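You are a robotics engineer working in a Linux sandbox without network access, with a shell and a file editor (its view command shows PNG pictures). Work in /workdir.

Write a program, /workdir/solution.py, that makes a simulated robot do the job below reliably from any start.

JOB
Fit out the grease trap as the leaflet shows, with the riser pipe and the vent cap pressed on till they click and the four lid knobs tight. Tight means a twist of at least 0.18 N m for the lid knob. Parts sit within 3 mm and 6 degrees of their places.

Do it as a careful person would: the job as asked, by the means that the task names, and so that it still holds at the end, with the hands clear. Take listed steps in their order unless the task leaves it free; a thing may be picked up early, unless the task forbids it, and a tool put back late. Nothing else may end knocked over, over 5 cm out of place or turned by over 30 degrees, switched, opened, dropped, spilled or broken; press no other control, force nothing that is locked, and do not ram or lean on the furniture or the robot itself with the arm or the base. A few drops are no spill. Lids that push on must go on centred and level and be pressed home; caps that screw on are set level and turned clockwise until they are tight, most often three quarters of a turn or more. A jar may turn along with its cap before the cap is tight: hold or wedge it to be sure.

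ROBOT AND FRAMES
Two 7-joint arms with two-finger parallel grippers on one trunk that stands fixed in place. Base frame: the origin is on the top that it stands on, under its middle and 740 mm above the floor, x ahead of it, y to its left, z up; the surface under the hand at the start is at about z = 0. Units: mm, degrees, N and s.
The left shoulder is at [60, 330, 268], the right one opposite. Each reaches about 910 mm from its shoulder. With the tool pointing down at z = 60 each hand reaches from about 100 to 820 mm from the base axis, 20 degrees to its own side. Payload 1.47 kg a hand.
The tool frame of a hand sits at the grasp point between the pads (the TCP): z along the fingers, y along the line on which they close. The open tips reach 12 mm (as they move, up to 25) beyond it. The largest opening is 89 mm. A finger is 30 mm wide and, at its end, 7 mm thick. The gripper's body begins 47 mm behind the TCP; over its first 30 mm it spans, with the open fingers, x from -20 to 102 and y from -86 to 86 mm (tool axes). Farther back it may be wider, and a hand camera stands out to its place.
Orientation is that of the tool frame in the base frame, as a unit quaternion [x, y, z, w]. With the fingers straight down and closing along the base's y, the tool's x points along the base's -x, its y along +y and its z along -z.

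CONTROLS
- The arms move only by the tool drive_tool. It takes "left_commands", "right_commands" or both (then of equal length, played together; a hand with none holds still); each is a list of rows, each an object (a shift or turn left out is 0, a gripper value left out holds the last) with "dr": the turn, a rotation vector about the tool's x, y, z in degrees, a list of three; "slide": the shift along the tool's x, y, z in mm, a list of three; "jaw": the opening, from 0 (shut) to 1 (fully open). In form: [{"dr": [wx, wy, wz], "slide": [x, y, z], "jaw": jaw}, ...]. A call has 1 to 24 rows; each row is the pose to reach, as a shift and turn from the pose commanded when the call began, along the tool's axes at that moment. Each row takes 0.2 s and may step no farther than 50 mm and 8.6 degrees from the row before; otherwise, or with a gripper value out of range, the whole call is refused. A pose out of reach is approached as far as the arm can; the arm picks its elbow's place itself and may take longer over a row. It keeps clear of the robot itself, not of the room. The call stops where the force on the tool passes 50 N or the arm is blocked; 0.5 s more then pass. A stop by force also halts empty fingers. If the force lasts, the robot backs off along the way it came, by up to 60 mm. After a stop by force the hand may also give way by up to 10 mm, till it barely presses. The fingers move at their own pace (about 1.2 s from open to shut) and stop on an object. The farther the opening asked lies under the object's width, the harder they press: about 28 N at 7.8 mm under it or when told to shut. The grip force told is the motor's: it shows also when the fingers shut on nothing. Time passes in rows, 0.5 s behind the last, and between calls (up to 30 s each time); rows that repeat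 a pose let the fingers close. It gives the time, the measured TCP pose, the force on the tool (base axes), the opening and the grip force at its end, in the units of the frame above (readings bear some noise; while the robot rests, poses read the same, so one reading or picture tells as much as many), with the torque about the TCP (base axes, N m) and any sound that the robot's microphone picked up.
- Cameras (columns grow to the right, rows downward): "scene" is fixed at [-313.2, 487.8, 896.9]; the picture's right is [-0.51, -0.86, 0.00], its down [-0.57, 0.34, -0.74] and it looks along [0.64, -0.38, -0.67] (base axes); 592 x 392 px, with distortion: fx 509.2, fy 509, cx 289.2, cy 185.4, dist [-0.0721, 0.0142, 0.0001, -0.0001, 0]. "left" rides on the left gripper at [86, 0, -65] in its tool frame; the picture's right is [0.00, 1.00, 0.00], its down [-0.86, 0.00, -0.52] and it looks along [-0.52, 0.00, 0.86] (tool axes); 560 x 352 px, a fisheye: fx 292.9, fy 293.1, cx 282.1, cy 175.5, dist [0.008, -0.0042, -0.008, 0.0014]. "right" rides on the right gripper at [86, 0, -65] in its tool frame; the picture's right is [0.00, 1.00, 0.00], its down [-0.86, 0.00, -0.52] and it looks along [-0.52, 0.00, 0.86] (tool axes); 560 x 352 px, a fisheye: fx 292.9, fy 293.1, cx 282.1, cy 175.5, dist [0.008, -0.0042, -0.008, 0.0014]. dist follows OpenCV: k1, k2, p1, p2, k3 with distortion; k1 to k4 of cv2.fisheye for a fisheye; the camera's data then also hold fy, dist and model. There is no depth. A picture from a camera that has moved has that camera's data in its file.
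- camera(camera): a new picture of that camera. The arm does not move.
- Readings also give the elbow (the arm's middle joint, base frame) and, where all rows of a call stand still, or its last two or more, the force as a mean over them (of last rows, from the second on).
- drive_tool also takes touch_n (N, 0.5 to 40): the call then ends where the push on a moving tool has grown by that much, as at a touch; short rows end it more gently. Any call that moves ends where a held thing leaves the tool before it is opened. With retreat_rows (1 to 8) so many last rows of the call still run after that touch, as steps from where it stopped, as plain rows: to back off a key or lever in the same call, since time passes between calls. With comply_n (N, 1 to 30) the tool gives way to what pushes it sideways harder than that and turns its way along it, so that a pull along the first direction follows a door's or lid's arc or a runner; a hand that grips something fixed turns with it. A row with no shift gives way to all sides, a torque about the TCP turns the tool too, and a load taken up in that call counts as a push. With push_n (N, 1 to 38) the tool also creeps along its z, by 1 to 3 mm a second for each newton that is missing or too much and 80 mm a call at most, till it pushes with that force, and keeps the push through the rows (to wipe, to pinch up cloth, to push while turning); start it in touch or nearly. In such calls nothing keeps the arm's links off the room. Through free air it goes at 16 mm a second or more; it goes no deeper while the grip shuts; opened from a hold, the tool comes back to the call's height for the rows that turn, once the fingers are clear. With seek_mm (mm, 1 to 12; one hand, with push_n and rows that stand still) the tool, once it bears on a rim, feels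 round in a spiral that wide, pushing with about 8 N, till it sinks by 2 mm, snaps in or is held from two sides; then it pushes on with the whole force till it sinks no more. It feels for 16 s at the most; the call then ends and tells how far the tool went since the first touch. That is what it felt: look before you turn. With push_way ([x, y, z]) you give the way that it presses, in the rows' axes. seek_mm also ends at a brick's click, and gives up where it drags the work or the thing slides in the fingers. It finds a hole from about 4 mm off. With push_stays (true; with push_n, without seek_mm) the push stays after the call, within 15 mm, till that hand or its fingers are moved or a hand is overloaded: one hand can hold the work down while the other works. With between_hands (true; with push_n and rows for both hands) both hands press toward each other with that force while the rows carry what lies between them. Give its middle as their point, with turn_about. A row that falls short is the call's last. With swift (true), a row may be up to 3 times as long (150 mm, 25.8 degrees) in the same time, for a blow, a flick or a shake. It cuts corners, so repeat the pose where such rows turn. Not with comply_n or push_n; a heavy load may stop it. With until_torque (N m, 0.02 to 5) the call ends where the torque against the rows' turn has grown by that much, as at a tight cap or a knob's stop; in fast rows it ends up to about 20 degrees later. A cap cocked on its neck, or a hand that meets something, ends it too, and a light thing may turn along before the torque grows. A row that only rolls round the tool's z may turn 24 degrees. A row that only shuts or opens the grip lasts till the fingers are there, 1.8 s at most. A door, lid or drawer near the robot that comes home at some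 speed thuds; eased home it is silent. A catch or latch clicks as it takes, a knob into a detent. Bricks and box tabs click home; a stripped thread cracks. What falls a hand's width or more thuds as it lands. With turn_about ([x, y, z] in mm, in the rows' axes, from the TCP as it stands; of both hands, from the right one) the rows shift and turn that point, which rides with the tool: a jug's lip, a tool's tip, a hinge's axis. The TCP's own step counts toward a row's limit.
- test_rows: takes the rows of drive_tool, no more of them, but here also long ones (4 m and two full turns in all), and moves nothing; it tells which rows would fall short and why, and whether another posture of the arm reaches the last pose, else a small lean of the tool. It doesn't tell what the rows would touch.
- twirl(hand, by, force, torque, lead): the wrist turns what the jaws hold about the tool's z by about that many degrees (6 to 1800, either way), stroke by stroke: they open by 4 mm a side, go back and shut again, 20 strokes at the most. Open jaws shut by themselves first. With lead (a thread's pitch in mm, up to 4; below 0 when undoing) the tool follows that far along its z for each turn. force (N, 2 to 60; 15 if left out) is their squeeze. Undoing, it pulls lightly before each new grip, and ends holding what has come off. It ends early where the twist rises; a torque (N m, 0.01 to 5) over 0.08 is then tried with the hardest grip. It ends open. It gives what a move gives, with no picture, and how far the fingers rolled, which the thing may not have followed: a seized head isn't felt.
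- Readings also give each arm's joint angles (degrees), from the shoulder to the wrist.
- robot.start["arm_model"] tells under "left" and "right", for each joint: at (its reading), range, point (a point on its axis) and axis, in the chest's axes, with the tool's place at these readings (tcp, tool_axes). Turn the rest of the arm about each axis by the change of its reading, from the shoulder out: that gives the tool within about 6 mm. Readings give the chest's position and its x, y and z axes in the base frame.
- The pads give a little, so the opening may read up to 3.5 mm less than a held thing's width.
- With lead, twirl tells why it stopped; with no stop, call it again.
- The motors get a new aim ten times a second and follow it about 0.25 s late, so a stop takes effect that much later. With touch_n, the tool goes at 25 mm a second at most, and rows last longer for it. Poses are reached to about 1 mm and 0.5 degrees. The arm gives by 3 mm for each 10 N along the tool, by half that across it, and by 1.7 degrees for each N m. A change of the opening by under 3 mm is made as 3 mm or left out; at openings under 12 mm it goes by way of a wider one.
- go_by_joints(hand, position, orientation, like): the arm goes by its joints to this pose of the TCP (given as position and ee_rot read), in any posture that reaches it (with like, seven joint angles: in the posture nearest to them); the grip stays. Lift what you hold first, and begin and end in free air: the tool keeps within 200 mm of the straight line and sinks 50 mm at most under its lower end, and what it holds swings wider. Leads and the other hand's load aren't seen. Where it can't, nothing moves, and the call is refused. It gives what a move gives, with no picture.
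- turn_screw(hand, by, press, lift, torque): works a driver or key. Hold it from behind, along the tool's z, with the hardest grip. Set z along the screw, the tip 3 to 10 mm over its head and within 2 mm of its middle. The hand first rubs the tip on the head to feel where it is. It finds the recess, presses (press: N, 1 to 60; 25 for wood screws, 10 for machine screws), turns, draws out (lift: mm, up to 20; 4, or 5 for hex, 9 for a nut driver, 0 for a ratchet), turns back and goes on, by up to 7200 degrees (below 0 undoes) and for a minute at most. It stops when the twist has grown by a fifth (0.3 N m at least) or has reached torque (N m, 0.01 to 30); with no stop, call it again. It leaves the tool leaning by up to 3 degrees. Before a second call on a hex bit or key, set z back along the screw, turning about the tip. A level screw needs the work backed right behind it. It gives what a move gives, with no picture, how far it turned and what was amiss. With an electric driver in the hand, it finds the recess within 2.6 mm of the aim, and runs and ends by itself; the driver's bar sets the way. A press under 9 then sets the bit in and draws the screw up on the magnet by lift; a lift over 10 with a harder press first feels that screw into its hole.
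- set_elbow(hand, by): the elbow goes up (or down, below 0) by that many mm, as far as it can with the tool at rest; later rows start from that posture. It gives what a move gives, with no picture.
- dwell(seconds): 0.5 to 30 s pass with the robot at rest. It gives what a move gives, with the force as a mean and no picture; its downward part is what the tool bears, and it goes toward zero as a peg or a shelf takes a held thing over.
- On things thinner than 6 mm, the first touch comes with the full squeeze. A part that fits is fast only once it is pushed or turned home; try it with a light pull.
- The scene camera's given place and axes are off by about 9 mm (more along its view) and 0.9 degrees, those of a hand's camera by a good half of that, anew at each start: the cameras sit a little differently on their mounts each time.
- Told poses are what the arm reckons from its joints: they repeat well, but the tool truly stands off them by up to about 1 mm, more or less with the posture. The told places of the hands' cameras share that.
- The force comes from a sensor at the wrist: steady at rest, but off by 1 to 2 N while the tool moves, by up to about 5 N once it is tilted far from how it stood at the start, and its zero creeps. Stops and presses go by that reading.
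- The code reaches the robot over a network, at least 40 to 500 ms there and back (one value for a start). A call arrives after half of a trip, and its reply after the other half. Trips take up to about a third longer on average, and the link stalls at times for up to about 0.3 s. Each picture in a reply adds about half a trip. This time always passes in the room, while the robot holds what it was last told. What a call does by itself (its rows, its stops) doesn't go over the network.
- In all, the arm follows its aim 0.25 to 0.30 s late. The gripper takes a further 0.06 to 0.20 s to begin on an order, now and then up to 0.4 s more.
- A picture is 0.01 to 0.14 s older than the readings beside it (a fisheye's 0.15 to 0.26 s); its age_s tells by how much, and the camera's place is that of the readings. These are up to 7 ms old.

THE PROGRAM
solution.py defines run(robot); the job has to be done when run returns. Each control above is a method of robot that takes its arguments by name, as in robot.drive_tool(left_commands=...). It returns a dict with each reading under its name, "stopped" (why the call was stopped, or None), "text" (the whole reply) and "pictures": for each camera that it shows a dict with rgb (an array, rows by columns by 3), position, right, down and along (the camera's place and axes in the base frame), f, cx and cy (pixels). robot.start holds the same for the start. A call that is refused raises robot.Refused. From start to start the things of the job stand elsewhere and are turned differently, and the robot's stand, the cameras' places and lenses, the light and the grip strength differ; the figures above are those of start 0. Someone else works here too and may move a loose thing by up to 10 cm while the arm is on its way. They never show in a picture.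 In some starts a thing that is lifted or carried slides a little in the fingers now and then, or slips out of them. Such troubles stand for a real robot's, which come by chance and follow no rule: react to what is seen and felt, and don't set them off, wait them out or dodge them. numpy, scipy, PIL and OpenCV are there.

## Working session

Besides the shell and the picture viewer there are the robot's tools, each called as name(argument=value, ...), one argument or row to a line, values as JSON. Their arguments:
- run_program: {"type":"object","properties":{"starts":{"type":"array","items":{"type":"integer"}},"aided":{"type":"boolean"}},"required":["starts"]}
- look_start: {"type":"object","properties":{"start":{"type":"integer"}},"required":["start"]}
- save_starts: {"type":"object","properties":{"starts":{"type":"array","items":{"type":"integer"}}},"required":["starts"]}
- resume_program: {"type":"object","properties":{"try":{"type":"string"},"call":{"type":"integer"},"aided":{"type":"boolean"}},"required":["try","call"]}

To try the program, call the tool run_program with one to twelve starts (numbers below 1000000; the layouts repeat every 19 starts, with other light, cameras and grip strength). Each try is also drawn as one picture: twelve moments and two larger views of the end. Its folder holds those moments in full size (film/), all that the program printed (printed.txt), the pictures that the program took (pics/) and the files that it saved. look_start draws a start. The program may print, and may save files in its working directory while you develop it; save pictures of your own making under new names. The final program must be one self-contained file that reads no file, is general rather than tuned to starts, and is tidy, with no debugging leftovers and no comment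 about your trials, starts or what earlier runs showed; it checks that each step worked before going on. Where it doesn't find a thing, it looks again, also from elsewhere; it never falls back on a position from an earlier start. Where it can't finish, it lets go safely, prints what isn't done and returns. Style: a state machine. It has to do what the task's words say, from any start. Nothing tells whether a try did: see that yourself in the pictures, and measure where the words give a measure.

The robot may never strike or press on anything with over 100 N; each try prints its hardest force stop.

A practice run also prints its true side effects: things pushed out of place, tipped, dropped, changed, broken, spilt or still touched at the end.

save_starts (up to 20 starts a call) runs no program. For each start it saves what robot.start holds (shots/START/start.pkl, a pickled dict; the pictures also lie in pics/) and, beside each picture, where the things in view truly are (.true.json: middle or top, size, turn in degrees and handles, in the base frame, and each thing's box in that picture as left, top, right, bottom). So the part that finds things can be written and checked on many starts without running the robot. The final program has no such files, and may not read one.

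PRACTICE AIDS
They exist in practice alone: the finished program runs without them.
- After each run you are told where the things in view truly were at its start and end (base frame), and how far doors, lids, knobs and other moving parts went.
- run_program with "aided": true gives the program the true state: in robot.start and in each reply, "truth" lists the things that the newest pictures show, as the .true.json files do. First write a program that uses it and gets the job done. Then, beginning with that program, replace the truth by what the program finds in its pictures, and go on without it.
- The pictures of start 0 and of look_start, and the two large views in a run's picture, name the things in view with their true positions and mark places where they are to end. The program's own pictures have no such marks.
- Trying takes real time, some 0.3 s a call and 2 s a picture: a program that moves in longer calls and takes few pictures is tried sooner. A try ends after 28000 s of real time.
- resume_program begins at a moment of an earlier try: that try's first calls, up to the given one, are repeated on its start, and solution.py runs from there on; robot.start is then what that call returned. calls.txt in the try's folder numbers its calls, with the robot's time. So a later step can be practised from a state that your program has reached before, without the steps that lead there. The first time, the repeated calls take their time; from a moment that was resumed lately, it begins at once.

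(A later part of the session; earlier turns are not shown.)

```bash
cd /workdir; cat src/l_eyes.py
```

```text
# ---------------------------------------------------------------------------
# Looking
# ---------------------------------------------------------------------------

# Poses of the left hand (x, y, z, yaw, pitch) that show its half of the table; the right one mirrors them.
SURVEYS = (
    [(300, 120, 380, 90, 0), (450, 0, 380, 180, 0), (470, 340, 380, 180, 0), (420, 680, 380, 200, 0),
     (280, 560, 380, 90, -15), (300, 480, 380, 270, -5), (330, 100, 380, 270, -15), (300, 200, 360, 35, -20)],
    [(260, -30, 320, 180, 0), (400, 60, 340, 300, -15), (520, 260, 340, 240, -15), (520, 520, 320, 150, -15),
     (330, 720, 320, 160, -10), (160, 680, 320, 260, 0), (360, 330, 320, 140, 0), (260, 140, 320, 140, 0)],
)
LEAST_SUPPORT, AMPLE_SUPPORT = 0.3, 0.5
MOST_DEPTH = 3.0                    # mm; how far into the ground a fit may put a part
FARTHER = 110.0                     # mm; how much farther off a hand looks for a thing that may be elsewhere
ROUND_PARTS = ("riser", "knob", "cap")


def colour_share(points, colour, views, others):
    """How much of what the views show at the points has the colour."""
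    shares = []
    for view in views:
        seen = points[view.sees(points, others)]
        if len(seen):
            shares.append(sample(view.share(colour), view.project(seen)[None])[0])
    return float(np.concatenate(shares).mean()) if shares else 0.0


def colour_match(thing, T, views, others):
    """How well the views bear out the thing's colour at T; the lid has to show its dark handle too."""
    share = colour_share(apply(T, thing.model.paint), thing.colour, views, others)
    if thing.name == "lid":
        share *= ramp(colour_share(apply(T, HANDLE.skin(6)), "dark", views, others), 0.1, 0.35)
    return share


def distance(thing, a, b):
    """How far the thing's farthest point lies apart in two poses, its symmetry aside."""
    if thing.name in ROUND_PARTS:
        ends = [(0, 0, 0), 2 * thing.model.middle]
        return float(np.linalg.norm(apply(a, ends) - apply(b, ends), axis=1).max())
    count = PARTS[thing.name].symmetry if thing.name in PARTS else 1
    return float(min(np.linalg.norm(apply(a @ turn(z=360 * k / count), thing.model.skin) - apply(b, thing.model.skin), axis=1).max()
                     for k in range(count)))


class Eyes:
    def __init__(self, mover):
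        self.mover, self.planner, self.hands = mover, mover.planner, mover.hands
        self.scene = self.planner.scene
        self.surveys = 0

    @property
    def free_hands(self):
        return [hand for hand in self.hands if not hand.load]

    def survey(self):
        """Pictures of the whole table, from other places than the last time."""
        views = []
        for hand in sorted(self.free_hands, key=lambda hand: hand.parked):
            for x, y, z, yaw, pitch in SURVEYS[self.surveys % len(SURVEYS)]:
                tool = tool_pose((x, y * hand.arm.side, z), yaw * hand.arm.side, pitch)
                try:
                    for posture in hand.arm.postures(tool)[:1]:
                        self.mover.go(hand, tool, posture)
                        hand.open_to(FULL_OPENING)
                        views.append(hand.look())
                except NoWay as why:
                    print(f"A view was left out: {why}")
        self.surveys += 1
        return views

    def settle(self, thing, guesses, views):
        """The best fit that one of the guesses leads to, and its support; it rests as guessed unless the views object."""
        others = self.scene.solids([thing])
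        views = best_views(thing.model, guesses[0], views, others, 6)
        if not views:
            return guesses[0], 0.0
        fits = match(thing.model, guesses, views, others, PLANAR)
        if thing.name in PARTS:
            loose = match(thing.model, [T for T, _ in fits[:2]], views, others, FREE)[0]
            depth = self.scene.depth(thing, loose[0])
            if loose[1] > fits[0][1] + 0.1 and depth < MOST_DEPTH:
                return raised(loose[0], depth), loose[1]
        return fits[0]

    def candidates(self, thing, views, masks, region, count):
        """Poses that the thing may have in the views, as (worth, support, pose), the likeliest first."""
        found = []
        for sign in SIGNS[thing.name]:
            for score, place in spot(sign, views, masks, BOARD_TOP / 2 * (thing.name in PARTS), region, count):
                ground = self.scene.ground(place[:3, 3]) * (thing.name in PARTS)
                place = raised(place, ground - place[2, 3])
                T, support = self.settle(thing, [place @ attitude for attitude in sign.attitudes], views)
                found.append((score * support, support, T))
        return sorted(found, key=lambda candidate: -candidate[0])

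    def tumbled(self, thing, views, region):
        """The like for a thing that may lean or lie any way; it is found by its colour in space."""
        others, found = self.scene.solids([thing]), []
        for cloud in colour_clouds("dark", views, others, region, 8) if thing.name == "lid" else ():
            for T, support in match(thing.model, handle_poses(cloud), views, others, TUMBLING)[:1]:
                found.append((0.6 * support * colour_match(thing, T, views, others), support, T))
        for cloud in colour_clouds(thing.colour, views, others, region, 2) if thing.colour in VIVID else ():
            guesses = tumbled_poses(thing.model, cloud, views, others)
            for T, support in match(thing.model, guesses, views, others, TUMBLING)[:1]:
                found.append((0.6 * support * colour_match(thing, T, views, others), support - 0.08, T))
                centre = cloud.mean(axis=0)
                place = flat(*centre[:2], self.scene.ground(centre), bearing(T))
                T, support = self.settle(thing, [place @ P for sign in SIGNS[thing.name] for P in sign.attitudes], views)
                found.append((0.6 * support * colour_match(thing, T, views, others), support, T))
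        return found

    def in_trap(self, thing, views):
        """The like for a small, dull thing that has fallen into the tank or onto its lid; it is found by its edges."""
        tank, model, others = self.scene.tank, thing.model, self.scene.solids([thing])
        ground = tank.pose @ shift(z=FLOOR if tank.name == "tank" else RIM + LID_THICKNESS)
        length, radius = 2 * model.middle[2], model.barrels[0].half[0]
        shifts = plane_grid(0, 4, (-132, 133), (-92, 93)).reshape(-1, 3) @ ground[:3, :3].T
        shifts = shifts[np.min([solid.distance(ground[:3, 3] + shifts + 16 * UP) for solid in others], axis=0) > 10]
        poses = sweep(model, [ground @ T for T in round_attitudes(length, radius, 36)], shifts, views, others)
        fits = match(model, poses + [T @ on_side(length, length / 2, 180) for T in poses], views, others, PLANAR)
        shown = [sum(len(model.outline(T, view, others)) for view in views) / len(model.edges) for T, _ in fits]
        return [(0.5 * support * ramp(seen, 0, 1.5), support - 0.15, T) for (T, support), seen in zip(fits, shown)]

    def take_stock(self):
        """Surveys the table, calibrates the cameras and notes where everything seems to be."""
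        views = self.survey()
        for hand in self.hands:
            own = [view for view in views if view.camera is hand.camera]
            if len(own) < 4:
                raise Setback(f"the {hand.name} camera has too few views")
            calibrate(hand.camera, own)
        self.scene.map_table(views)
        masks = [view.clear_pixels(STAND) for view in views]
        for name, count in STOCK.items():
            things = self.scene.named(name)
            found = self.candidates(things[0], views, masks, self.scene.table, 2 * count)
            for thing, (worth, support, T) in zip(things, found):
                trace('stock', thing, (round(worth, 2), round(support, 2)), T=T)
                if worth > 0.1:
                    self.note(thing, T, best_views(thing.model, T, views, self.scene.solids(), 6))
                    masks = [mask * view.clear_pixels(thing.solids) for mask, view in zip(masks, views)]
        self.scene.racks = [box(10, 54, (0, 25)).moved(thing.pose) for thing in self.scene.things
                            if thing.name in SLOT_X and thing.pose is not None]

    def look_at(self, thing, count=2, farther=0.0):
        views = []
        for _ in range(4):
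            hand, vantages = self.planner.vantages(thing, self.free_hands, count - len(views), farther)
            try:
                for tool, posture in vantages:
                    self.mover.go(hand, tool, posture)
                    if farther:
                        hand.open_to(FULL_OPENING)
                    views.append(hand.look())
                break
            except NoWay as why:
                print(f"A view was left out: {why}")
        return views

    def inspect(self, thing):
        """Looks closely where the thing is thought to be, and around; tells whether it was found."""
        farther = FARTHER * thing.lost
        for _ in range(3):
            views = self.look_at(thing, 2 + bool(farther), farther)
            T = self.find_in(thing, views, 150 + farther) if views else None
            if T is None:
                if farther:
                    return False
                farther = FARTHER
                continue
            before = thing.centre
            self.note(thing, T, views)
            if farther:
                self.review(self.scene.neighbours(thing), views)
            if np.linalg.norm(thing.centre - before) < 35 and not farther:
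                break
            farther = 0.0
        return True

    def review(self, things, views):
        """Notes where things now lie that the views show to have been disturbed."""
        for thing in things:
            if self.refit(thing, views, 2 * SLIGHTLY) is None:
                T = self.find_in(thing, views, 130)
                if T is not None:
                    self.note(thing, T, views)

    def find_in(self, thing, views, radius):
        """The thing's pose in the views, within radius of where it is thought to be, or None."""
        others = self.scene.solids([thing])
        masks = [view.clear_pixels(others) for view in views]
        near = np.linalg.norm(plane_grid(0, CELL)[..., :2] - thing.centre[:2], axis=-1) < radius
        found = self.candidates(thing, views, masks, self.scene.table & near, 2)
        guesses = [thing.pose]
        if thing.lost and thing.name in PARTS and self.scene.tank.pose is not None:
            guesses += [self.scene.tank.pose @ raised(seat, height) for seat in self.scene.free_seats(thing)
                        for height in (0, thing.part.slack)]
        for guess in guesses:
            T, support = self.settle(thing, [guess], views)
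            found.append((0.6 * support * colour_match(thing, T, views, others), support, T))
        if thing.lost and thing.name in ("riser", "knob") and self.scene.tank.pose is not None:
            found += self.in_trap(thing, views)
        if thing.lost or max(support for _, support, _ in found) < AMPLE_SUPPORT:
            found += self.tumbled(thing, views, self.scene.table & near)
        trace('inspect', thing, [(round(w, 2), round(s, 2)) for w, s, _ in found], T=max(found, key=lambda candidate: candidate[0])[2])
        found = [(support * (1 if self.scene.depth(thing, T) < MOST_DEPTH else 0.7), T) for worth, support, T in found
                 if worth > 0.15 and support > LEAST_SUPPORT]
        return max(found, key=lambda fit: fit[0])[1] if found else None

    def search(self, thing):
        """Looks over the whole table for the thing, and closely at each likely place."""
        for _ in SURVEYS:
            views = self.survey()
            others = self.scene.solids([thing])
            masks = [view.clear_pixels(others) for view in views]
            places = [T for worth, _, T in self.candidates(thing, views, masks, self.scene.table, 4)[:4] if worth > 0.06]
            if thing.colour in VIVID:
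                clouds = colour_clouds(thing.colour, views, others, self.scene.table, 2)
                places[1:1] = [pose(cloud.mean(axis=0) - thing.model.middle) for cloud in clouds]
            for T in places:
                thing.pose, thing.certainty, thing.lost = T, 0.0, True
                if self.inspect(thing):
                    return True
        thing.pose = None
        return False

    def note(self, thing, T, views):
        """Takes a fitted pose into the scene; the views also tell which way round the thing lies."""
        if thing.name == "riser" or thing.model.marks:
            others = self.scene.solids([thing])
            if thing.name == "riser":
                axis, reversal, evidence = 2, END_FOR_END, socket_evidence(T, views, others)
            else:
                axis, reversal, evidence = 0, HALF_TURN, mark_evidence(thing.model, T, views, others)
            agreement = 0.0 if thing.pose is None else T[:3, axis] @ thing.pose[:3, axis]
            certainty = min(thing.certainty, 4) * np.sign(agreement) * (abs(agreement) > 0.8) + evidence
            T, thing.certainty = T @ reversal if certainty < 0 else T, abs(certainty)
            trace('way', thing, (round(evidence, 1), round(thing.certainty, 1)), T=T)
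        self.scene.put(thing, T)
        thing.lost = False

    def refit(self, thing, views, freedom):
        """The thing's pose refined in the views, or None where they don't show it there."""
        others = self.scene.solids([thing])
        T, support = fit_pose(thing.model, thing.pose, views, freedom, (8, 5, 3, 2, 2), others)
        colour = colour_match(thing, T, views, others)
        trace('refit', thing, (round(support, 2), round(colour, 2), round(distance(thing, T, thing.pose), 1)), T=T)
        least = LEAST_SUPPORT * (0.6 if thing.colour == "black" else 1)     # black on black shows few edges
        return T if support > least and support * colour > 0.17 else None

    def show(self, thing, views):
        """Whether the views take in enough of the thing's edges to go by."""
        return sum(len(thing.model.outline(thing.pose, view, self.scene.solids([thing]))) for view in views) >= 30

    def refit_tank(self, views):
        """Refines the tank's pose, if the views show it."""
        tank = self.scene.tank
        if not self.show(tank, views):
            return
        T = self.refit(tank, views, SLIGHTLY)
        if T is None:
            raise TankMoved("the tank is no longer where it was")
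        self.scene.put(tank, T)

    def refit_load(self, hand, view):
        """Measures how the load sits in the fingers, where it may have slid down or swung."""
        bare = View(view.camera, view.rgb, view.tool, view.opening)
        spin = 0 if hand.load.name in ROUND_PARTS else 1
        pads, others = view.tool @ shift(z=12), self.scene.solids([hand.load])

        def best(guesses, freedom):
            return max((fit_pose(hand.load.model, T, [bare], freedom, (7, 4, 2.5, 2), others, view.tool[:3, :3]) for T in guesses),
                       key=lambda fit: fit[1])

        slid = best([raised(view.tool @ hand.load_pose, -drop) for drop in (0, 4, 8, 12, 16)], (1.5, 1, 5, 0, 0, spin))
        swung = best([pads @ turn(y=angle) @ inv(pads) @ slid[0] for angle in (0, -4, 4, -9, 9, -16, 16)], (5, 1, 5, spin, 5, spin))
        T, support = swung if swung[1] > slid[1] + 0.09 else slid
        trace('load', hand.load, [(round(s, 2), (np.r_[(inv(view.tool) @ P @ pose(hand.load.model.middle))[:3, 3] - (hand.load_pose @ pose(hand.load.model.middle))[:3, 3], rotvec(inv(view.tool) @ P @ inv(hand.load_pose))]).round(1).tolist()) for P, s in (slid, swung)], T=T)
        if support > LEAST_SUPPORT:
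            hand.load_pose = inv(view.tool) @ T
```

```bash
cd /workdir; cat src/m_job.py
```

```text
# ---------------------------------------------------------------------------
# The job, as a state machine
# ---------------------------------------------------------------------------

ORDER = ("riser", "inlet baffle", "outlet baffle", "basket", "lid", "knob", "cap")
TOUCH = 4.0                         # N
SNUG, FIRM = 0.3, 0.42              # N m; well over the twist asked for, since the wrist's reading is jumpy
MOST_SETBACKS, MOST_PLANS = 10, 16  # for one part


class State(Enum):
    SURVEY = auto()
    CHOOSE = auto()
    LOCATE = auto()
    PLAN = auto()
    DRAG = auto()
    PICK = auto()
    SET_DOWN = auto()
    INSERT = auto()
    PRESS = auto()
    SCREW = auto()
    VERIFY = auto()
    RECOVER = auto()
    FINISH = auto()
    END = auto()


class Job:
    """Each state is a method of the same name that gives the next state."""

    def __init__(self, robot):
        self.robot = robot
        self.scene = Scene()
        self.hands = [Hand(robot, name) for name in HANDS]
        self.planner = Planner(self.scene, self.hands)
        self.mover = Mover(self.planner)
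        self.eyes = Eyes(self.mover)
        self.state = State.SURVEY
        self.thing = None           # the part at work
        self.transfer = self.nudge = None
        self.setbacks = self.plans = 0
        self.doubts = 0             # how often it was seen to sit wrong since it was put in
        self.tank_moved = False
        self.clicks = 0             # how many had been heard when it was picked up

    @property
    def clicked(self):
        return sum(hand.clicks for hand in self.hands) > self.clicks

    def run(self):
        while self.state is not State.END:
            trace('state', self)
            try:
                self.state = getattr(self, self.state.name.lower())()
            except (Setback, self.robot.Refused) as why:
                print(f"Setback in {self.state.name}: {why}")
                self.setbacks += 4 if isinstance(why, Bump) else 1
                self.tank_moved |= isinstance(why, TankMoved)
                self.state = State.RECOVER if self.setbacks <= MOST_SETBACKS else State.FINISH

    def survey(self):
        self.eyes.take_stock()
        for thing in self.scene.things:
            if thing.pose is None and thing.name != "knob":
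                self.eyes.search(thing)
        return State.CHOOSE

    def choose(self):
        self.setbacks = self.plans = 0
        self.planner.refused.clear()
        self.planner.strokes.clear()
        to_do = [thing for name in ORDER for thing in self.scene.named(name) if not thing.done]
        if not to_do:
            return State.FINISH
        self.thing = min((thing for thing in to_do if thing.name == to_do[0].name), key=lambda thing: thing.pose is None)
        return State.LOCATE

    def locate(self):
        thing, tank = self.thing, self.scene.tank
        if tank.pose is None:
            self.find(tank)
        self.find(thing)
        if thing.name == "lid" and thing.centre[2] < RIM:
            self.find(tank)         # once the lid is in the hand, it hides the tank
        if thing.name == "riser":
            seat, = thing.part.seats
            off = thing.centre - apply(tank.pose @ seat, thing.model.middle)
            if np.linalg.norm(off[:2]) < 5 and abs(off[2]) < thing.part.slack + 3:
                thing.seat = seat
                return State.PRESS
        return State.PLAN

    def find(self, thing):
        if not (thing.pose is not None and self.eyes.inspect(thing)) and not self.eyes.search(thing):
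            self.setbacks += 2
            raise Setback(f"the {thing.name} is nowhere to be seen")

    def plan(self):
        self.plans += 1
        if self.plans > MOST_PLANS:
            return State.FINISH
        thing, planner = self.thing, self.planner
        self.transfer = planner.next_transfer(thing) or self.make_room(planner.next_transfer)
        if self.transfer is None and (tilt(thing.pose) > 10 or thing.centre[2] > RIM):
            self.nudge = planner.nudge(thing)
            if self.nudge:
                return State.DRAG
            self.transfer = self.make_room(planner.nudge)
        if self.transfer is None:
            planner.refused.clear()
            raise Setback(f"no hand can take the {thing.name} as it lies")
        trace('plan', self.transfer)
        return State.PICK

    def make_room(self, plan_for):
        """A transfer that takes a loose part out of the way of the one at work, or None."""
        other = self.planner.in_the_way(self.thing, plan_for)
        if other is None:
            return None
        if not self.eyes.inspect(other):
            other.pose = None
            raise Setback(f"the {other.name} is no longer where it was")
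        return self.planner.aside(other, {}, away_from=self.thing)

    def drag(self):
        """Draws a fallen part out of a corner in which no grip can be had."""
        thing, (hand, reach, way) = self.thing, self.nudge
        trace('drag', hand, (reach.tool[:3, 3], round(180 - tilt(reach.tool)), way))
        self.mover.go(hand, reach.above, reach.posture)
        self.planner.strokes.append((thing.centre, way))
        hand.open_to(0)
        self.lower(hand, raised(reach.tool, 15))
        hand.move(raised(reach.tool, -40), 5, touch_n=TOUCH)
        if hand.stopped:
            hand.push_down(8, 3)
            hand.push_down(8, 15, way)
        trace('dragged', hand, (hand.tool[:3, 3], hand.force, hand.stopped))
        thing.pose, thing.lost = pose(way) @ thing.pose, True
        self.withdraw(hand)
        return State.LOCATE

    def pick(self):
        thing, hand, grip, reach = self.transfer.thing, self.transfer.hand, self.transfer.grip, self.transfer.pick
        self.planner.refused.append((hand, reach.above))
        self.mover.go(hand, reach.above, reach.posture)
        hand.open_to(reach.opening)
        top = apply(thing.pose, thing.model.skin)[:, 2].max()
        hover = max(15, top + 18 - apply(backed(reach.tool), (0, 0, tip_depth(reach.opening)))[2])
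        self.lower(hand, raised(backed(reach.tool), hover))
        view = hand.look()
        stands = tilt(thing.pose) < 5 and thing.name in ROUND_PARTS
        T = self.eyes.refit(thing, [view], SLIDE if stands else 3 * SLIGHTLY) if self.eyes.show(thing, [view]) else thing.pose
        if T is None:
            raise Setback(f"the {thing.name} is no longer where it was")
        tool = T @ inv(thing.pose) @ reach.tool
        self.eyes.note(thing, T, [view])
        if distance(thing, thing.pose, reach.tool @ inv(grip.tool)) > 7:
            raise Setback(f"the {thing.name} lies otherwise than planned for")
        hand.move(raised(backed(tool), hover))
        for goal in (backed(tool), tool):
            if not hand.is_at(goal) and not hand.move(goal, 10, touch_n=TOUCH) and not hand.is_at(goal):
                self.withdraw(hand)
                raise Setback(f"the hand met something above the {thing.name}")
        hand.open_to(0)
        trace('gripped', hand, hand.opening)
        if abs(hand.opening - grip.width) > 4.5:
            hand.open_to(reach.opening)
            self.withdraw(hand)
            raise Setback(f"the fingers did not get the {thing.name} properly")
        hand.load, hand.load_pose = thing, inv(grip.tool)
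        thing.seat, self.clicks = None, sum(hand.clicks for hand in self.hands)
        way = self.planner.way_out(hand)
        steps = [3 * UP, way, 27 * UP] if is_cramped(tool) else [10 * UP, way, 20 * UP] if way.any() else [30 * UP]
        if not all(hand.move(pose(step) @ hand.aim, 8, touch_n=18) for step in steps):
            self.check_load(hand)
            hand.move(tool, 10, touch_n=TOUCH)
            self.let_go(hand, reach.opening)
            raise Setback(f"the {thing.name} does not come up freely")
        self.planner.refused.pop()
        self.lift(hand)
        return State.SET_DOWN if self.transfer.seat is None else State.INSERT

    def lift(self, hand):
        try:
            hand.rise()
        finally:
            self.check_load(hand)

    def lower(self, hand, goal):
        """Goes down to a pose in free air, ready to stop at a touch."""
        if not hand.move(goal, 20, touch_n=TOUCH + 2):
            self.check_load(hand)
            raise Setback(f"the {hand.name} hand was stopped on its way down: {hand.stopped}")

    def check_load(self, hand):
        """Notes the loss of a thing that has slipped out of the fingers."""
        if hand.load and hand.opening < self.transfer.grip.width - 6:
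            thing, below = hand.load, hand.tool @ hand.load_pose
            thing.pose, thing.certainty, thing.lost = raised(below, -below[2, 3]), 0.0, True
            hand.load = None
            raise Setback(f"the {thing.name} slipped out of the fingers")

    def look_at_load(self, hand):
        view = hand.look()
        self.check_load(hand)
        self.eyes.refit_load(hand, view)
        return View(view.camera, view.rgb, view.tool, view.opening, hand.load_solids)

    def let_go(self, hand, opening):
        hand.load.pose, hand.load = hand.tool @ hand.load_pose, None
        hand.open_to(opening)
        self.withdraw(hand)

    @staticmethod
    def withdraw(hand):
        if not hand.is_at(backed(hand.aim)):
            hand.move(backed(hand.aim), 10)
        hand.move(raised(hand.aim, 30), 10)
        hand.rise()

    def set_down(self):
        hand, reach = self.transfer.hand, self.transfer.place
        self.mover.go(hand, reach.above, reach.posture)
        self.look_at_load(hand)
        tool = self.transfer.goal @ inv(hand.load_pose)
        self.lower(hand, raised(tool, 25))
        hand.move(raised(tool, -5), 2, touch_n=2.5)
        self.check_load(hand)
        trace('set down', hand, (hand.tool[2, 3] - tool[2, 3]).round(1))
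        self.let_go(hand, reach.opening + 4)
        return State.LOCATE

    def insert(self):
        thing, hand, reach = self.thing, self.transfer.hand, self.transfer.place
        tank, slack, entry = self.scene.tank, thing.part.slack, thing.part.entry - self.transfer.release
        seat = raised(self.transfer.seat, self.transfer.release)
        seat = seat @ turn(z=bearing(inv(tank.pose @ seat) @ self.transfer.goal))

        def aim():
            """The tool's pose with the load in its seat, as a fresh look gives it."""
            view = self.look_at_load(hand)
            if thing.name != "lid":
                self.eyes.refit_tank([view])
            return tank.pose @ seat @ inv(hand.load_pose)

        def short():
            return hand.tool[2, 3] - tool[2, 3]

        def feel_down():
            hand.move(raised(tool, -3), 5, touch_n=TOUCH)
            self.check_load(hand)
            trace('inserted', hand, (short().round(1), hand.force))

        self.mover.go(hand, reach.above, reach.posture)
        tool = aim()
        hand.move(raised(tool, max(short(), entry + 12)))
        self.lower(hand, raised(tool, entry + 12))
        tool = aim()
        hand.move(raised(tool, entry + 5), 5, touch_n=TOUCH)
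        feel_down()
        if short() > slack:
            tool = aim()
        if short() > max(slack, entry - 4):
            hand.move(raised(hand.aim, 5), 5)
            hand.move(raised(tool, entry + 4), 5, touch_n=TOUCH)
            feel_down()
        if short() > max(slack, entry - 4):
            hand.push_down(8, 3, seek_mm=4)
            trace('sought', hand, (short().round(1), hand.force))
        for _ in range(2):
            if slack < short() < entry - 2:
                hand.push_down(10, 15, comply_n=3)
                trace('eased', hand, (short().round(1), hand.force))
        self.check_load(hand)
        if short() > slack:
            thing.certainty = 0.0
            raise Setback(f"the {thing.name} did not go in")
        if thing.name == "riser":
            hand.push_down(12)
            trace('pushed', hand, short().round(1))
        thing.seat, self.doubts = self.transfer.seat, 0
        self.let_go(hand, reach.opening)
        return self.after_seating()

    def after_seating(self):
        return {"riser": State.PRESS, "cap": State.PRESS, "knob": State.SCREW}.get(self.thing.name, State.VERIFY)

    def come_down_on(self, thing, height, openings):
        """Brings a hand to hover over a seated part; gives the hand and the pose with the tips at that height on it."""
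        tank = self.scene.tank
        thing.pose = tank.pose @ thing.seat
        hand, reach = self.planner.from_above(thing, (0, 0, height), openings)
        if hand is None:
            raise Setback(f"no hand can get at the {thing.name} from above")
        self.mover.go(hand, reach.above, reach.posture)
        hand.open_to(openings[0])
        self.lower(hand, raised(reach.tool, 2 * thing.model.middle[2] - height + thing.part.slack + 14))
        view = hand.look()
        self.eyes.refit_tank([view])
        seated = thing.pose
        fits = []
        for rise in np.arange(0, thing.part.slack + 1, 4):
            thing.pose = raised(seated, rise)
            fits.append(self.eyes.refit(thing, [view], (2, 2, 5, 0, 0, 0)))
        thing.pose = seated
        if all(T is None or np.linalg.norm(T[:2, 3] - seated[:2, 3]) > 5 for T in fits):
            thing.seat = None
            raise Setback(f"the {thing.name} is not in its place")
        tool = pose(apply(seated, (0, 0, height + tip_depth(openings[1]))), reach.tool[:3, :3])
        hand.move(raised(tool, hand.aim[2, 3] - tool[2, 3]))
        return hand, tool

    def press(self):
        thing = self.thing
        opening = 25 if thing.name == "riser" else 0
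        hand, tool = self.come_down_on(thing, 2 * thing.model.middle[2], (opening, opening))
        hand.move(raised(tool, -4), 5, touch_n=TOUCH)
        trace('press touch', hand, (hand.tool[2, 3] - tool[2, 3]).round(1))
        for force in (14, 24, 32, 38, 42, 46):
            if force <= 38:
                hand.push_down(force, 6)
            else:
                hand.drive([{"slide": [0, 0, 1.2]}] * 4)
            trace('press', hand, (force, (hand.tool[2, 3] - tool[2, 3]).round(1), self.clicked, hand.force, hand.opening))
            if self.clicked or hand.stopped:
                break
        hand.move(raised(hand.tool, 25), 5)
        hand.rise()
        if not self.clicked:
            raise Setback(f"the {thing.name} did not click")
        return State.VERIFY

    def screw(self):
        thing = self.thing
        hand, tool = self.come_down_on(thing, 7, (44, 27))
        for _ in range(6):
            self.lower(hand, raised(hand.aim, tool[2, 3] + 3 - hand.aim[2, 3]))
            tight = hand.twirl(by=1800, force=20, torque=SNUG, lead=1.0)
            if hand.stopped:
                break
        trace('twirl', hand, (tight, (hand.tool[2, 3] - tool[2, 3]).round(1), hand.joints[6]))
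        if tight:
            holds = [hand.twirl(by=45, force=20, torque=FIRM) for _ in range(2)]
            trace('twirl', hand, holds)
            tight = holds[-1] or hand.twirl(by=30, force=20, torque=SNUG)
        trace('twist', hand)
        hand.open_to(44)
        self.withdraw(hand)
        if not tight:
            self.planner.refused.append((hand, hand.arrival))
            raise Setback("the knob is not tight")
        return State.VERIFY

    def verify(self):
        thing, tank = self.thing, self.scene.tank
        self.scene.put(tank, tank.pose)
        views = self.eyes.look_at(thing, 2 + bool(self.doubts))
        if thing.name != "lid":
            self.eyes.refit_tank(views)
        T = self.eyes.refit(thing, views, FREE)
        if T is None or not self.sits_right(T, views):
            self.doubts += 1
            if self.doubts > 1 and thing.name not in ROUND_PARTS:
                thing.seat, thing.certainty = None, 0.0
            raise Setback(f"the {thing.name} is not seen to sit right")
        thing.done = True
        if thing.name == "lid":
            self.scene.close_tank()
        return State.CHOOSE

    def sits_right(self, T, views):
        model = self.thing.model
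        off = apply(T, model.middle) - self.thing.centre
        trace('verify', self.thing, (off, round(tilt(T), 1), round(mark_evidence(model, T, views, ()), 1)))
        return np.linalg.norm(off[:2]) < 5 and -5 < off[2] < 2.8 and tilt(T) < 7 and mark_evidence(model, T, views, ()) > -1

    def recover(self):
        for hand in self.hands:
            self.lift(hand)
        if self.thing is None:
            return State.SURVEY
        if self.tank_moved:
            self.find(self.scene.tank)
            self.tank_moved = False
        if any(hand.load for hand in self.hands):
            to_seat = self.transfer.thing is self.thing and self.setbacks % 3 != 0
            self.transfer = self.planner.onward(self.transfer, to_seat) or self.transfer
            trace('plan', self.transfer)
            return State.SET_DOWN if self.transfer.seat is None else State.INSERT
        return State.LOCATE if self.thing.seat is None else self.after_seating()

    def finish(self):
        for hand, step in itertools.product(self.hands, (self.put_aside, self.put_straight_down, self.mover.park)):
            try:
                step(hand)
            except (Setback, self.robot.Refused) as why:
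                print(f"Setback in {self.state.name}: {why}")
        undone = [thing.name for name in ORDER for thing in self.scene.named(name) if not thing.done]
        print("Not done: " + ", ".join(undone) if undone else "The grease trap is fitted out.")
        return State.END

    def put_aside(self, hand):
        plan = hand.load and self.planner.onward(self.transfer, to_seat=False)
        if plan:
            self.transfer = plan
            self.set_down()

    def put_straight_down(self, hand):
        if hand.load:
            hand.move(raised(hand.aim, -lowest(hand.aim, hand.skin(16))), 15, touch_n=TOUCH)
            self.let_go(hand, hand.opening + 12)
```

```bash
cd /workdir; cat ed.py h3.py devrun.py; cat sim1.py; cat sim6.py; cat rs.py; cat simall.sh
```

```text
def edit(p,*pairs):
    p='/workdir/'+p; s=open(p).read()
    for a,b in pairs:
        assert s.count(a)==1,(p,a,s.count(a))
        s=s.replace(a,b)
    open(p,'w').write(s)
# practice only: drops parts on purpose. cfg drops={name:(low,high) share of the way}
def setup(job,rb):
    rng=np.random.default_rng(int(abs(rb.start['left_position'][0]*10+rb.start['pictures']['left']['f']*1000))+_G.get('seed',0))
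    todo=dict(_G['drops']); _G.get('onebaffle') and todo.pop(['inlet baffle','outlet baffle'][rng.integers(2)]); go=job.mover.go; fin=job.finish; choose=job.choose
    def truth(name): return [(t['centre'],t['yaw'],t['tilt']) for t in _last('truth') or [] if NM.get(t['name'])==name]
    def go2(hand,goal,posture):
        if not(hand.load and hand.load.name in todo and job.state.name in _G.get('states',('INSERT','SET_DOWN'))): return go(hand,goal,posture)
        share=rng.uniform(*todo.pop(hand.load.name))
        for o in job.hands:
            if o is not hand: job.mover.park(o)
        route=[hand.joints]+next(job.planner.routes(hand,posture)); path=np.vstack([np.linspace(a,b,20) for a,b in zip(route,route[1:])])
        T=hand.arm.forward(path)[0]; s=np.r_[0,np.cumsum(np.linalg.norm(np.diff(T[:,:3,3],axis=0),axis=1))]; k=int(np.searchsorted(s,min(share,1)*s[-1]-1e-6))
        if _G.get('over'): k=int(np.argmin(np.linalg.norm(T[:,:2,3]-job.scene.tank.pose[:2,3],axis=1))); share=min(share,.99)
        if share>=1: go(hand,goal,posture)
        elif s[k]>15: go(hand,T[k],path[k])
        v=(T[min(k+1,len(T)-1)]-T[k])[:3,3]; v=unit(v*(1,1,0))*_G.get('speed',20)@hand.aim[:3,:3]*(share<1); j=(hand.opening+12)/FULL_OPENING
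        hand.drive([{'slide':list(v*(i+1)),'jaw':j} for i in range(3)]); hand.open_to(0); hand.rest()
        print('DROPPED',hand.load.name,'share %.2f'%share,hand.tool[:3,3].round()); raise Setback('dropped on purpose')
    def fin2():
        if job.thing and not job.thing.done and job.thing.name!=_G['until']:
            print('GAVE UP',job.thing.name,truth(job.thing.name)); job.thing.done=True
            for h in job.hands: job.put_straight_down(h)
            return State.CHOOSE
        return fin()
    def choose2():
        if job.thing and job.thing.done: print('DONE',job.thing.name,truth(job.thing.name),'setbacks',job.setbacks,'plans',job.plans)
        one=_G.get('one') and job.thing and job.thing.done
        if _G.get('oneknob') and job.thing and job.thing.name=='knob':
            for t in job.scene.named('knob'): t.done=True
        s=choose()
        if one: job.finish=fin
        return State.FINISH if one or job.thing.name==_G['until'] else s
    job.mover.go=go2; job.finish=fin2; job.choose=choose2
setup(job,rb); job.run()


import os, time, traceback, builtins
def print(*a):
    with open('trace.txt','a') as f: builtins.print(*a,file=f)
    if not str(a[0]).startswith(('  ','[')): builtins.print(*a)
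_G = {}
NM = {'grease trap tank':'tank','inlet baffle':'inlet baffle','outlet baffle':'outlet baffle','strainer basket':'basket','trap lid':'lid','riser pipe':'riser','lid knob':'knob','vent cap':'cap','leaflet':'leaflet'}
def _last(key):
    for n,k,r in reversed(_G['robot']._log):
        if r.get(key) is not None: return r[key]
def trace(tag, who, info='', T=None):
    rb=_G.get('robot')
    if rb is None: return
    calls=_G.get('base',0)+sum(1 for n,k,r in rb._log if n not in('start','note'))
    if tag=='state':
        print('[%d t%.0f cpu%.0f] %s %s'%(calls,_last('time_s'),time.process_time(),who.state.name,who.thing.name if who.thing else ''))
        if _G.get('save',True):
            hs=[who]+who.hands
            for h in hs: h.robot=None
            _G.setdefault('cps',{})[calls]=_pickle.dumps(_plain(who))
            for h in hs: h.robot=rb
        if who.state.name==_G.get('stop'): who.state=State.FINISH
        return
    if tag=='plan':
        p=who; print('   plan',p.thing.name,p.hand.name,'lean',p.grip.lean,'w',p.grip.width,'cost %.1f (%.1f %.1f)'%(p.cost,p.pick.cost,p.place.cost),'op',p.pick.opening,p.place.opening,'seat+%d'%p.release if p.seat is not None else 'spot',p.goal[:3,3].round(),'tilt %d'%tilt(p.goal)); return
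    extra=''
    if tag in('twirl','twist'):
        yaw=lambda:[(t['yaw'],t['centre'][2]) for t in (_last('truth') or []) if 'knob' in t['name'] and np.linalg.norm(who.tool[:2,3]-t['centre'][:2])<15]
        extra=str(yaw())
        if tag=='twist':
            if not _G.get('probe'): return
            who.open_to(0); ms=[]
            for k in range(8):
                who.drive([{'dr':[0,0,0.75]},{'dr':[0,0,1.5]}]); ms.append(round(who.moment[2],2))
            extra+=' %s mean %.2f then %s'%(ms,np.mean(ms[2:]),yaw())
    if T is not None:
        name=who.name.replace('closed ',''); C=apply(T,MODELS[name].middle); extra='at %s t%.1f'%(C.round(1),tilt(T))
        tr=[t for t in (_last('truth') or []) if NM.get(t['name'])==name]
        if tr:
            t=min(tr,key=lambda t:np.linalg.norm(C-t['centre'])); extra+=' err %s true t%s'%((C-t['centre']).round(1),t['tilt'])
            if name not in ROUND_PARTS: extra+=' dyaw %.1f'%wrap(bearing(T)-t['yaw'],180 if name not in('tank','lid') else 360)
    print('   %d'%calls,tag,who.name,str(info).replace('np.float64',''),extra)
def _plain(job):
    sc=job.scene; idx=lambda t: None if t not in sc.things else sc.things.index(t)
    tr=job.transfer
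    return dict(things=[dict(vars(t),model=t.name) for t in sc.things],scene={k:v for k,v in vars(sc).items() if k in('table','bare')},
        solids={k:[(s.frame,s.half,s.round) for s in getattr(sc,k)] for k in('boards','racks','clutter')},
        hands=[dict({k:v for k,v in vars(h).items() if k not in('robot','arm','camera','load')},load=idx(h.load),mount=h.camera.mount,gains=h.camera.gains) for h in job.hands],
        job={k:v for k,v in vars(job).items() if isinstance(v,(int,float,str,bool))},state=job.state.name,thing=idx(job.thing),surveys=job.eyes.surveys,
        transfer=tr and dict(thing=idx(tr.thing),hand=job.hands.index(tr.hand),grip=vars(tr.grip),pick=vars(tr.pick),place=vars(tr.place),seat=tr.seat,release=tr.release))
def _restore(job,d):
    sc=job.scene; th=lambda i: None if i is None else sc.things[i]
    sc.things=sc.things[:len(d['things'])]
    for t,v in zip(sc.things,d['things']): vars(t).update({k:x for k,x in v.items() if k!='clicked'},model=MODELS[v['model']])
    vars(sc).update(d['scene']); vars(sc).update({k:[Solid(*s) for s in v] for k,v in d['solids'].items()})
    for h,v in zip(job.hands,d['hands']):
        v=dict(v); h.camera.mount,h.camera.gains=v.pop('mount'),v.pop('gains'); vars(h).update(v,load=th(v['load']))
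    vars(job).update(d['job']); job.state=State[d['state']]; job.thing=th(d['thing']); job.eyes.surveys=d['surveys']; t=d['transfer']
    job.transfer=t and Transfer(th(t.get('thing',d['thing'])),job.hands[t['hand']],Grip(**t['grip']),Reach(**t['pick']),Reach(**t['place']),t['seat'],t.get('release',0))
def run(robot):
    np.set_printoptions(suppress=True,precision=2,linewidth=170)
    rb=_G['robot']=Logged(robot); cfg=eval(open('/workdir/cfg.txt').read()); _G.update(cfg)
    if cfg.get('resumes'): cfg['resume']=min(cfg['resumes'],key=lambda r:np.abs(np.array(r[2])-[robot.start['time_s'],*robot.start['right_position'],*robot.start['left_position']]).sum())[:2]
    try:
        if cfg.get('resume'):
            d,call=cfg['resume']; _G['base']=call; first=_pickle.load(open(f'/workdir/runs/{d}/first.pkl','rb')); rb.start=first
            open('base.txt','w').write(str(call))
            _G['cps']={k:v for k,v in _pickle.load(open(f'/workdir/runs/{d}/cps.pkl','rb')).items() if k<=call}
        _pickle.dump(rb.start,open('first.pkl','wb'))
        job=Job(rb)
        if cfg.get('resume'): _restore(job,_pickle.loads(_G['cps'][call]))
        if cfg.get('hook'): exec(open('/workdir/'+cfg['hook']).read(),dict(globals(),job=job,rb=rb))
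        else: job.run()
    except Exception: traceback.print_exc(); print(traceback.format_exc())
    finally:
        rb.save(); _pickle.dump(_G.get('cps',{}),open('cps.pkl','wb'))
from sim0 import *
FIRST=[0]
def play(sc,hands,P,th0,maxn=12):
    out=[]
    for k in range(maxn):
        t0=time.time(); p=P.next_transfer(th0); th=th0
        if not p:
            th=P.in_the_way(th0,P.next_transfer); p=th and P.aside(th,{},th0); out+=['CLEAR '+th.name] if th else []
        if not p and tilt(th0.pose)>10:
            n=P.nudge(th0)
            if n: out.append('DRAG %s %s %.0fs'%(n[0].name[0],n[2][:2].round(),time.time()-t0)); ax=unit(th0.pose[:3,2]*(1,1,0)); w=n[2] if th0.name not in ROUND_PARTS or abs(th0.pose[2,2])>.3 else (n[2]+ax*(ax@n[2]))/2; th0.pose=pose(w)@th0.pose; continue
            th=P.in_the_way(th0,P.nudge); p=th and P.aside(th,{},th0); out.append('CLEAR2 %s'%(th and th.name))
        if not p: return out+['NO PLAN %.0fs'%(time.time()-t0)]
        t1=time.time()
        for a in hands: a.parked=a is not p.hand; a.joints=REST
        p.hand.load,p.hand.load_pose,p.hand.joints,p.hand.opening=th,inv(p.grip.tool),p.pick.posture,p.grip.width
        r=next(P.routes(p.hand,p.place.posture),None)
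        if r:
            qs=np.vstack([np.linspace(a,b,12) for a,b in zip([p.pick.posture,*r],r)]); top=(p.hand.arm.forward(qs)[0]@p.hand.load_pose)[:,2,3].max()
        p.hand.load=None; p.hand.opening=FULL_OPENING
        out.append('%s l%d w%d c%.0f %s top%s %.0f+%.0fs'%(p.hand.name[0],p.grip.lean,p.grip.width,p.cost,'seat+%d'%p.release if p.seat is not None else '%s t%d'%(p.goal[:2,3].round(),tilt(p.goal)),'%d/%d'%(top,len(r)) if r else 'NOROUTE',t1-t0,time.time()-t1))
        th.pose=p.goal
        if FIRST[0] and th is th0: break
        if p.seat is not None: break
    return out
if __name__=='__main__':
  for s in map(int,sys.argv[1:]):
    for flip in (0,1):
        sc,hands,P=make(s,flip); th=sc.named('riser')[0]
        if th.pose is not None: print(s,flip,th.centre[:2].round(),' | '.join(play(sc,hands,P,th)))
from sim1 import *
from dv2 import Fake
def case(i):
    d,n,st=pickle.load(open('cases.pkl','rb'))[i]; first=pickle.load(open(f'runs/045_start{d}/first.pkl','rb')); job=Job(Fake(first)); lib._restore(job,st)
    for h in job.hands: h.joints=REST; h.parked=True
    return d,job,job.scene.named(n)[0]
if __name__=='__main__':
    for i in map(int,sys.argv[1:]):
        d,job,th=case(i); t=time.time(); print(i,d,th.name,apply(inv(job.scene.tank.pose),th.centre).round(),' | '.join(play(job.scene,job.hands,job.planner,th,9)),'%.0fs'%(time.time()-t))
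# rs.py until run:call ...
import sys,pickle,os
R=[]
for a in sys.argv[2:]:
    d,c=a.split(':'); c=int(c); L=[x for x in pickle.load(open(f'runs/{d}/log.pkl','rb')) if x[0]!='note']; b=int(open(f'runs/{d}/base.txt').read()) if os.path.exists(f'runs/{d}/base.txt') else 0
    r=[x[2] for x in L[:c-b+1] if 'time_s' in x[2] and 'left_position' in x[2]][-1]; R.append((d,c,[r['time_s'],*r['right_position'],*r['left_position']]))
open('cfg.txt','w').write(repr(dict(resumes=R,hook='h3.py',until=sys.argv[1].replace('_',' '),drops={}))); os.system('./build.sh devlog.py devrun.py')
cd /workdir; sh mklib.sh
OMP_NUM_THREADS=1 python3 sim0.py 0 2 4 6 8 10 12 14 16 > s1.txt 2>&1 &
OMP_NUM_THREADS=1 python3 sim0.py 1 3 5 7 9 11 13 15 17 18 > s2.txt 2>&1; wait; cat s1.txt s2.txt | grep -v "riser.* lean-\?[0-9]* cost [3-7]\.\|outlet baffle" | sed 's/vant [lr] 2 0\..s//'
```

```bash
cd /workdir; cat dv3.py; cat q1.py; cat devlog.py; ls runs | tail -30
```

```text
# views and scenes rebuilt from a run's pics/ folder
from dv import *
from dv2 import Fake,lab
import json,glob,re
def campose(j): return pose(j['position'],Rotation.from_matrix(np.column_stack([j['right'],j['down'],j['along']])).as_matrix())
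def rebuild(d):
    d='runs/'+d; first=pickle.load(open(d+'/first.pkl','rb')); job=Job(Fake(first)); H={h.name:h for h in job.hands}
    told={h:inv(tool_of(first,h))@campose(first['pictures'][h]) for h in HANDS}; V={}
    for f in sorted(glob.glob(d+'/pics/*.json'),key=lambda f:int(os.path.basename(f).split('_')[0])):
        n,h=os.path.basename(f)[:-5].split('_'); n=int(n)
        if n==0 or h not in H: continue
        v=View(H[h].camera,cv2.imread(f[:-5]+'.png')[...,::-1].copy(),campose(json.load(open(f)))@inv(told[h]),FULL_OPENING); v.hand=h; v.n=n; V[n]=v
    c=d+'/re.pkl'
    if not os.path.exists(c):
        job.eyes.survey=lambda:list(V.values())[:16]; job.eyes.take_stock(); pickle.dump(lib._plain(job),open(c,'wb')); del job.eyes.survey
    lib._restore(job,pickle.load(open(c,'rb')))
    for h in job.hands: h.joints=REST; h.parked=True
    return job,V
def seat(job,*names):
    sc=job.scene
    for n in names:
        t=sc.named(n)[0]; t.seat=t.part.seats[0]; t.done=True; t.pose=sc.tank.pose@t.seat
def span(V,a,b): return [v for n,v in V.items() if a<=n<=b]
if __name__=='__main__':
    for d in sys.argv[1:]: rebuild(d)
def is_survey(v):
    s=1 if v.hand=='left' else -1
    return any(np.linalg.norm(v.tool[:3,3]-(x,y*s,z))<4 for S in SURVEYS for x,y,z,_,_ in S)
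def outline_of(V):
    out=[]
    for k,g in itertools.groupby(V.values(),is_survey):
        g=list(g); out.append(('S' if k else '')+'%d-%d(%d)'%(g[0].n,g[-1].n,len(g)))
    return ' '.join(out)
import pickle,sys,numpy as np
L=pickle.load(open(f'runs/{sys.argv[1]}/log.pkl','rb')); a,b=int(sys.argv[2]),int(sys.argv[3])
import os
base=int(open(f'runs/{sys.argv[1]}/base.txt').read()) if os.path.exists(f'runs/{sys.argv[1]}/base.txt') else 0
L=[x for x in L if x[0]!='note']
for i,(n,k,r) in enumerate(L):
    i+=base
    if a<=i<=b:
        h=k.get('hand') or k.get('camera') or ('left' if 'left_commands' in k else 'right')
        kk={x:v for x,v in k.items() if x not in('left_commands','right_commands','like','orientation','position','hand','push_way')}
        rows=k.get(h+'_commands')
        if rows: kk['rows']=(len(rows),{x:np.round(v,1).tolist() for x,v in rows[-1].items()})
        if 'position' in k: kk['to']=np.round(k['position']).tolist()
        if 'refused' in r: print(i,n,h,kk,'REFUSED',r['refused'][:260]); continue
        extra=[l for l in r['text'].split('\n') if not l.startswith(('left_','right_','chest','time_s'))]
        print(i,n,h,kk,'t',r.get('time_s'),r.get(h+'_position'),np.round(r.get(h+'_joint angles',0)).tolist(),'F',r.get(h+'_ft_force'),'op',r.get(h+'_opening'),' | '.join(extra)[:230])
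print([ (i+base,r['heard']) for i,(n,k,r) in enumerate(L) if r.get('heard')])
import pickle as _pickle
class Logged:
    def __init__(s,robot):
        s._r=robot; s.start=robot.start; s.Refused=robot.Refused; s._log=[('start',{},robot.start)]
    def __getattr__(s,name):
        f=getattr(s._r,name)
        def call(**kw):
            try: r=f(**kw)
            except s._r.Refused as e:
                s._log.append((name,kw,{'refused':str(e)})); raise
            s._log.append((name,kw,r)); return r
        return call
    def note(s,tag,**kw): s._log.append(('note',dict(tag=tag,**kw),{}))
    def save(s):
        out=[]
        for n,k,r in s._log:
            r=dict(r)
            if r.get('pictures'):
                r['pictures']={c:dict(p,rgb=cv2.imencode('.png',p['rgb'])[1]) for c,p in r['pictures'].items()}
            out.append((n,k,r))
        _pickle.dump(out,open('log.pkl','wb'))
040_start105
041_start108
042_start115
042_start116
042_start117
042_start118
042_start119
042_start122
042_start123
042_start125
042_start126
042_start128
042_start129
042_start130
043_start122
044_start112
045_start133
045_start134
045_start135
045_start136
045_start137
045_start138
045_start139
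045_start140
045_start141
045_start142
045_start145
045_start150
046_start151
046_start152
```

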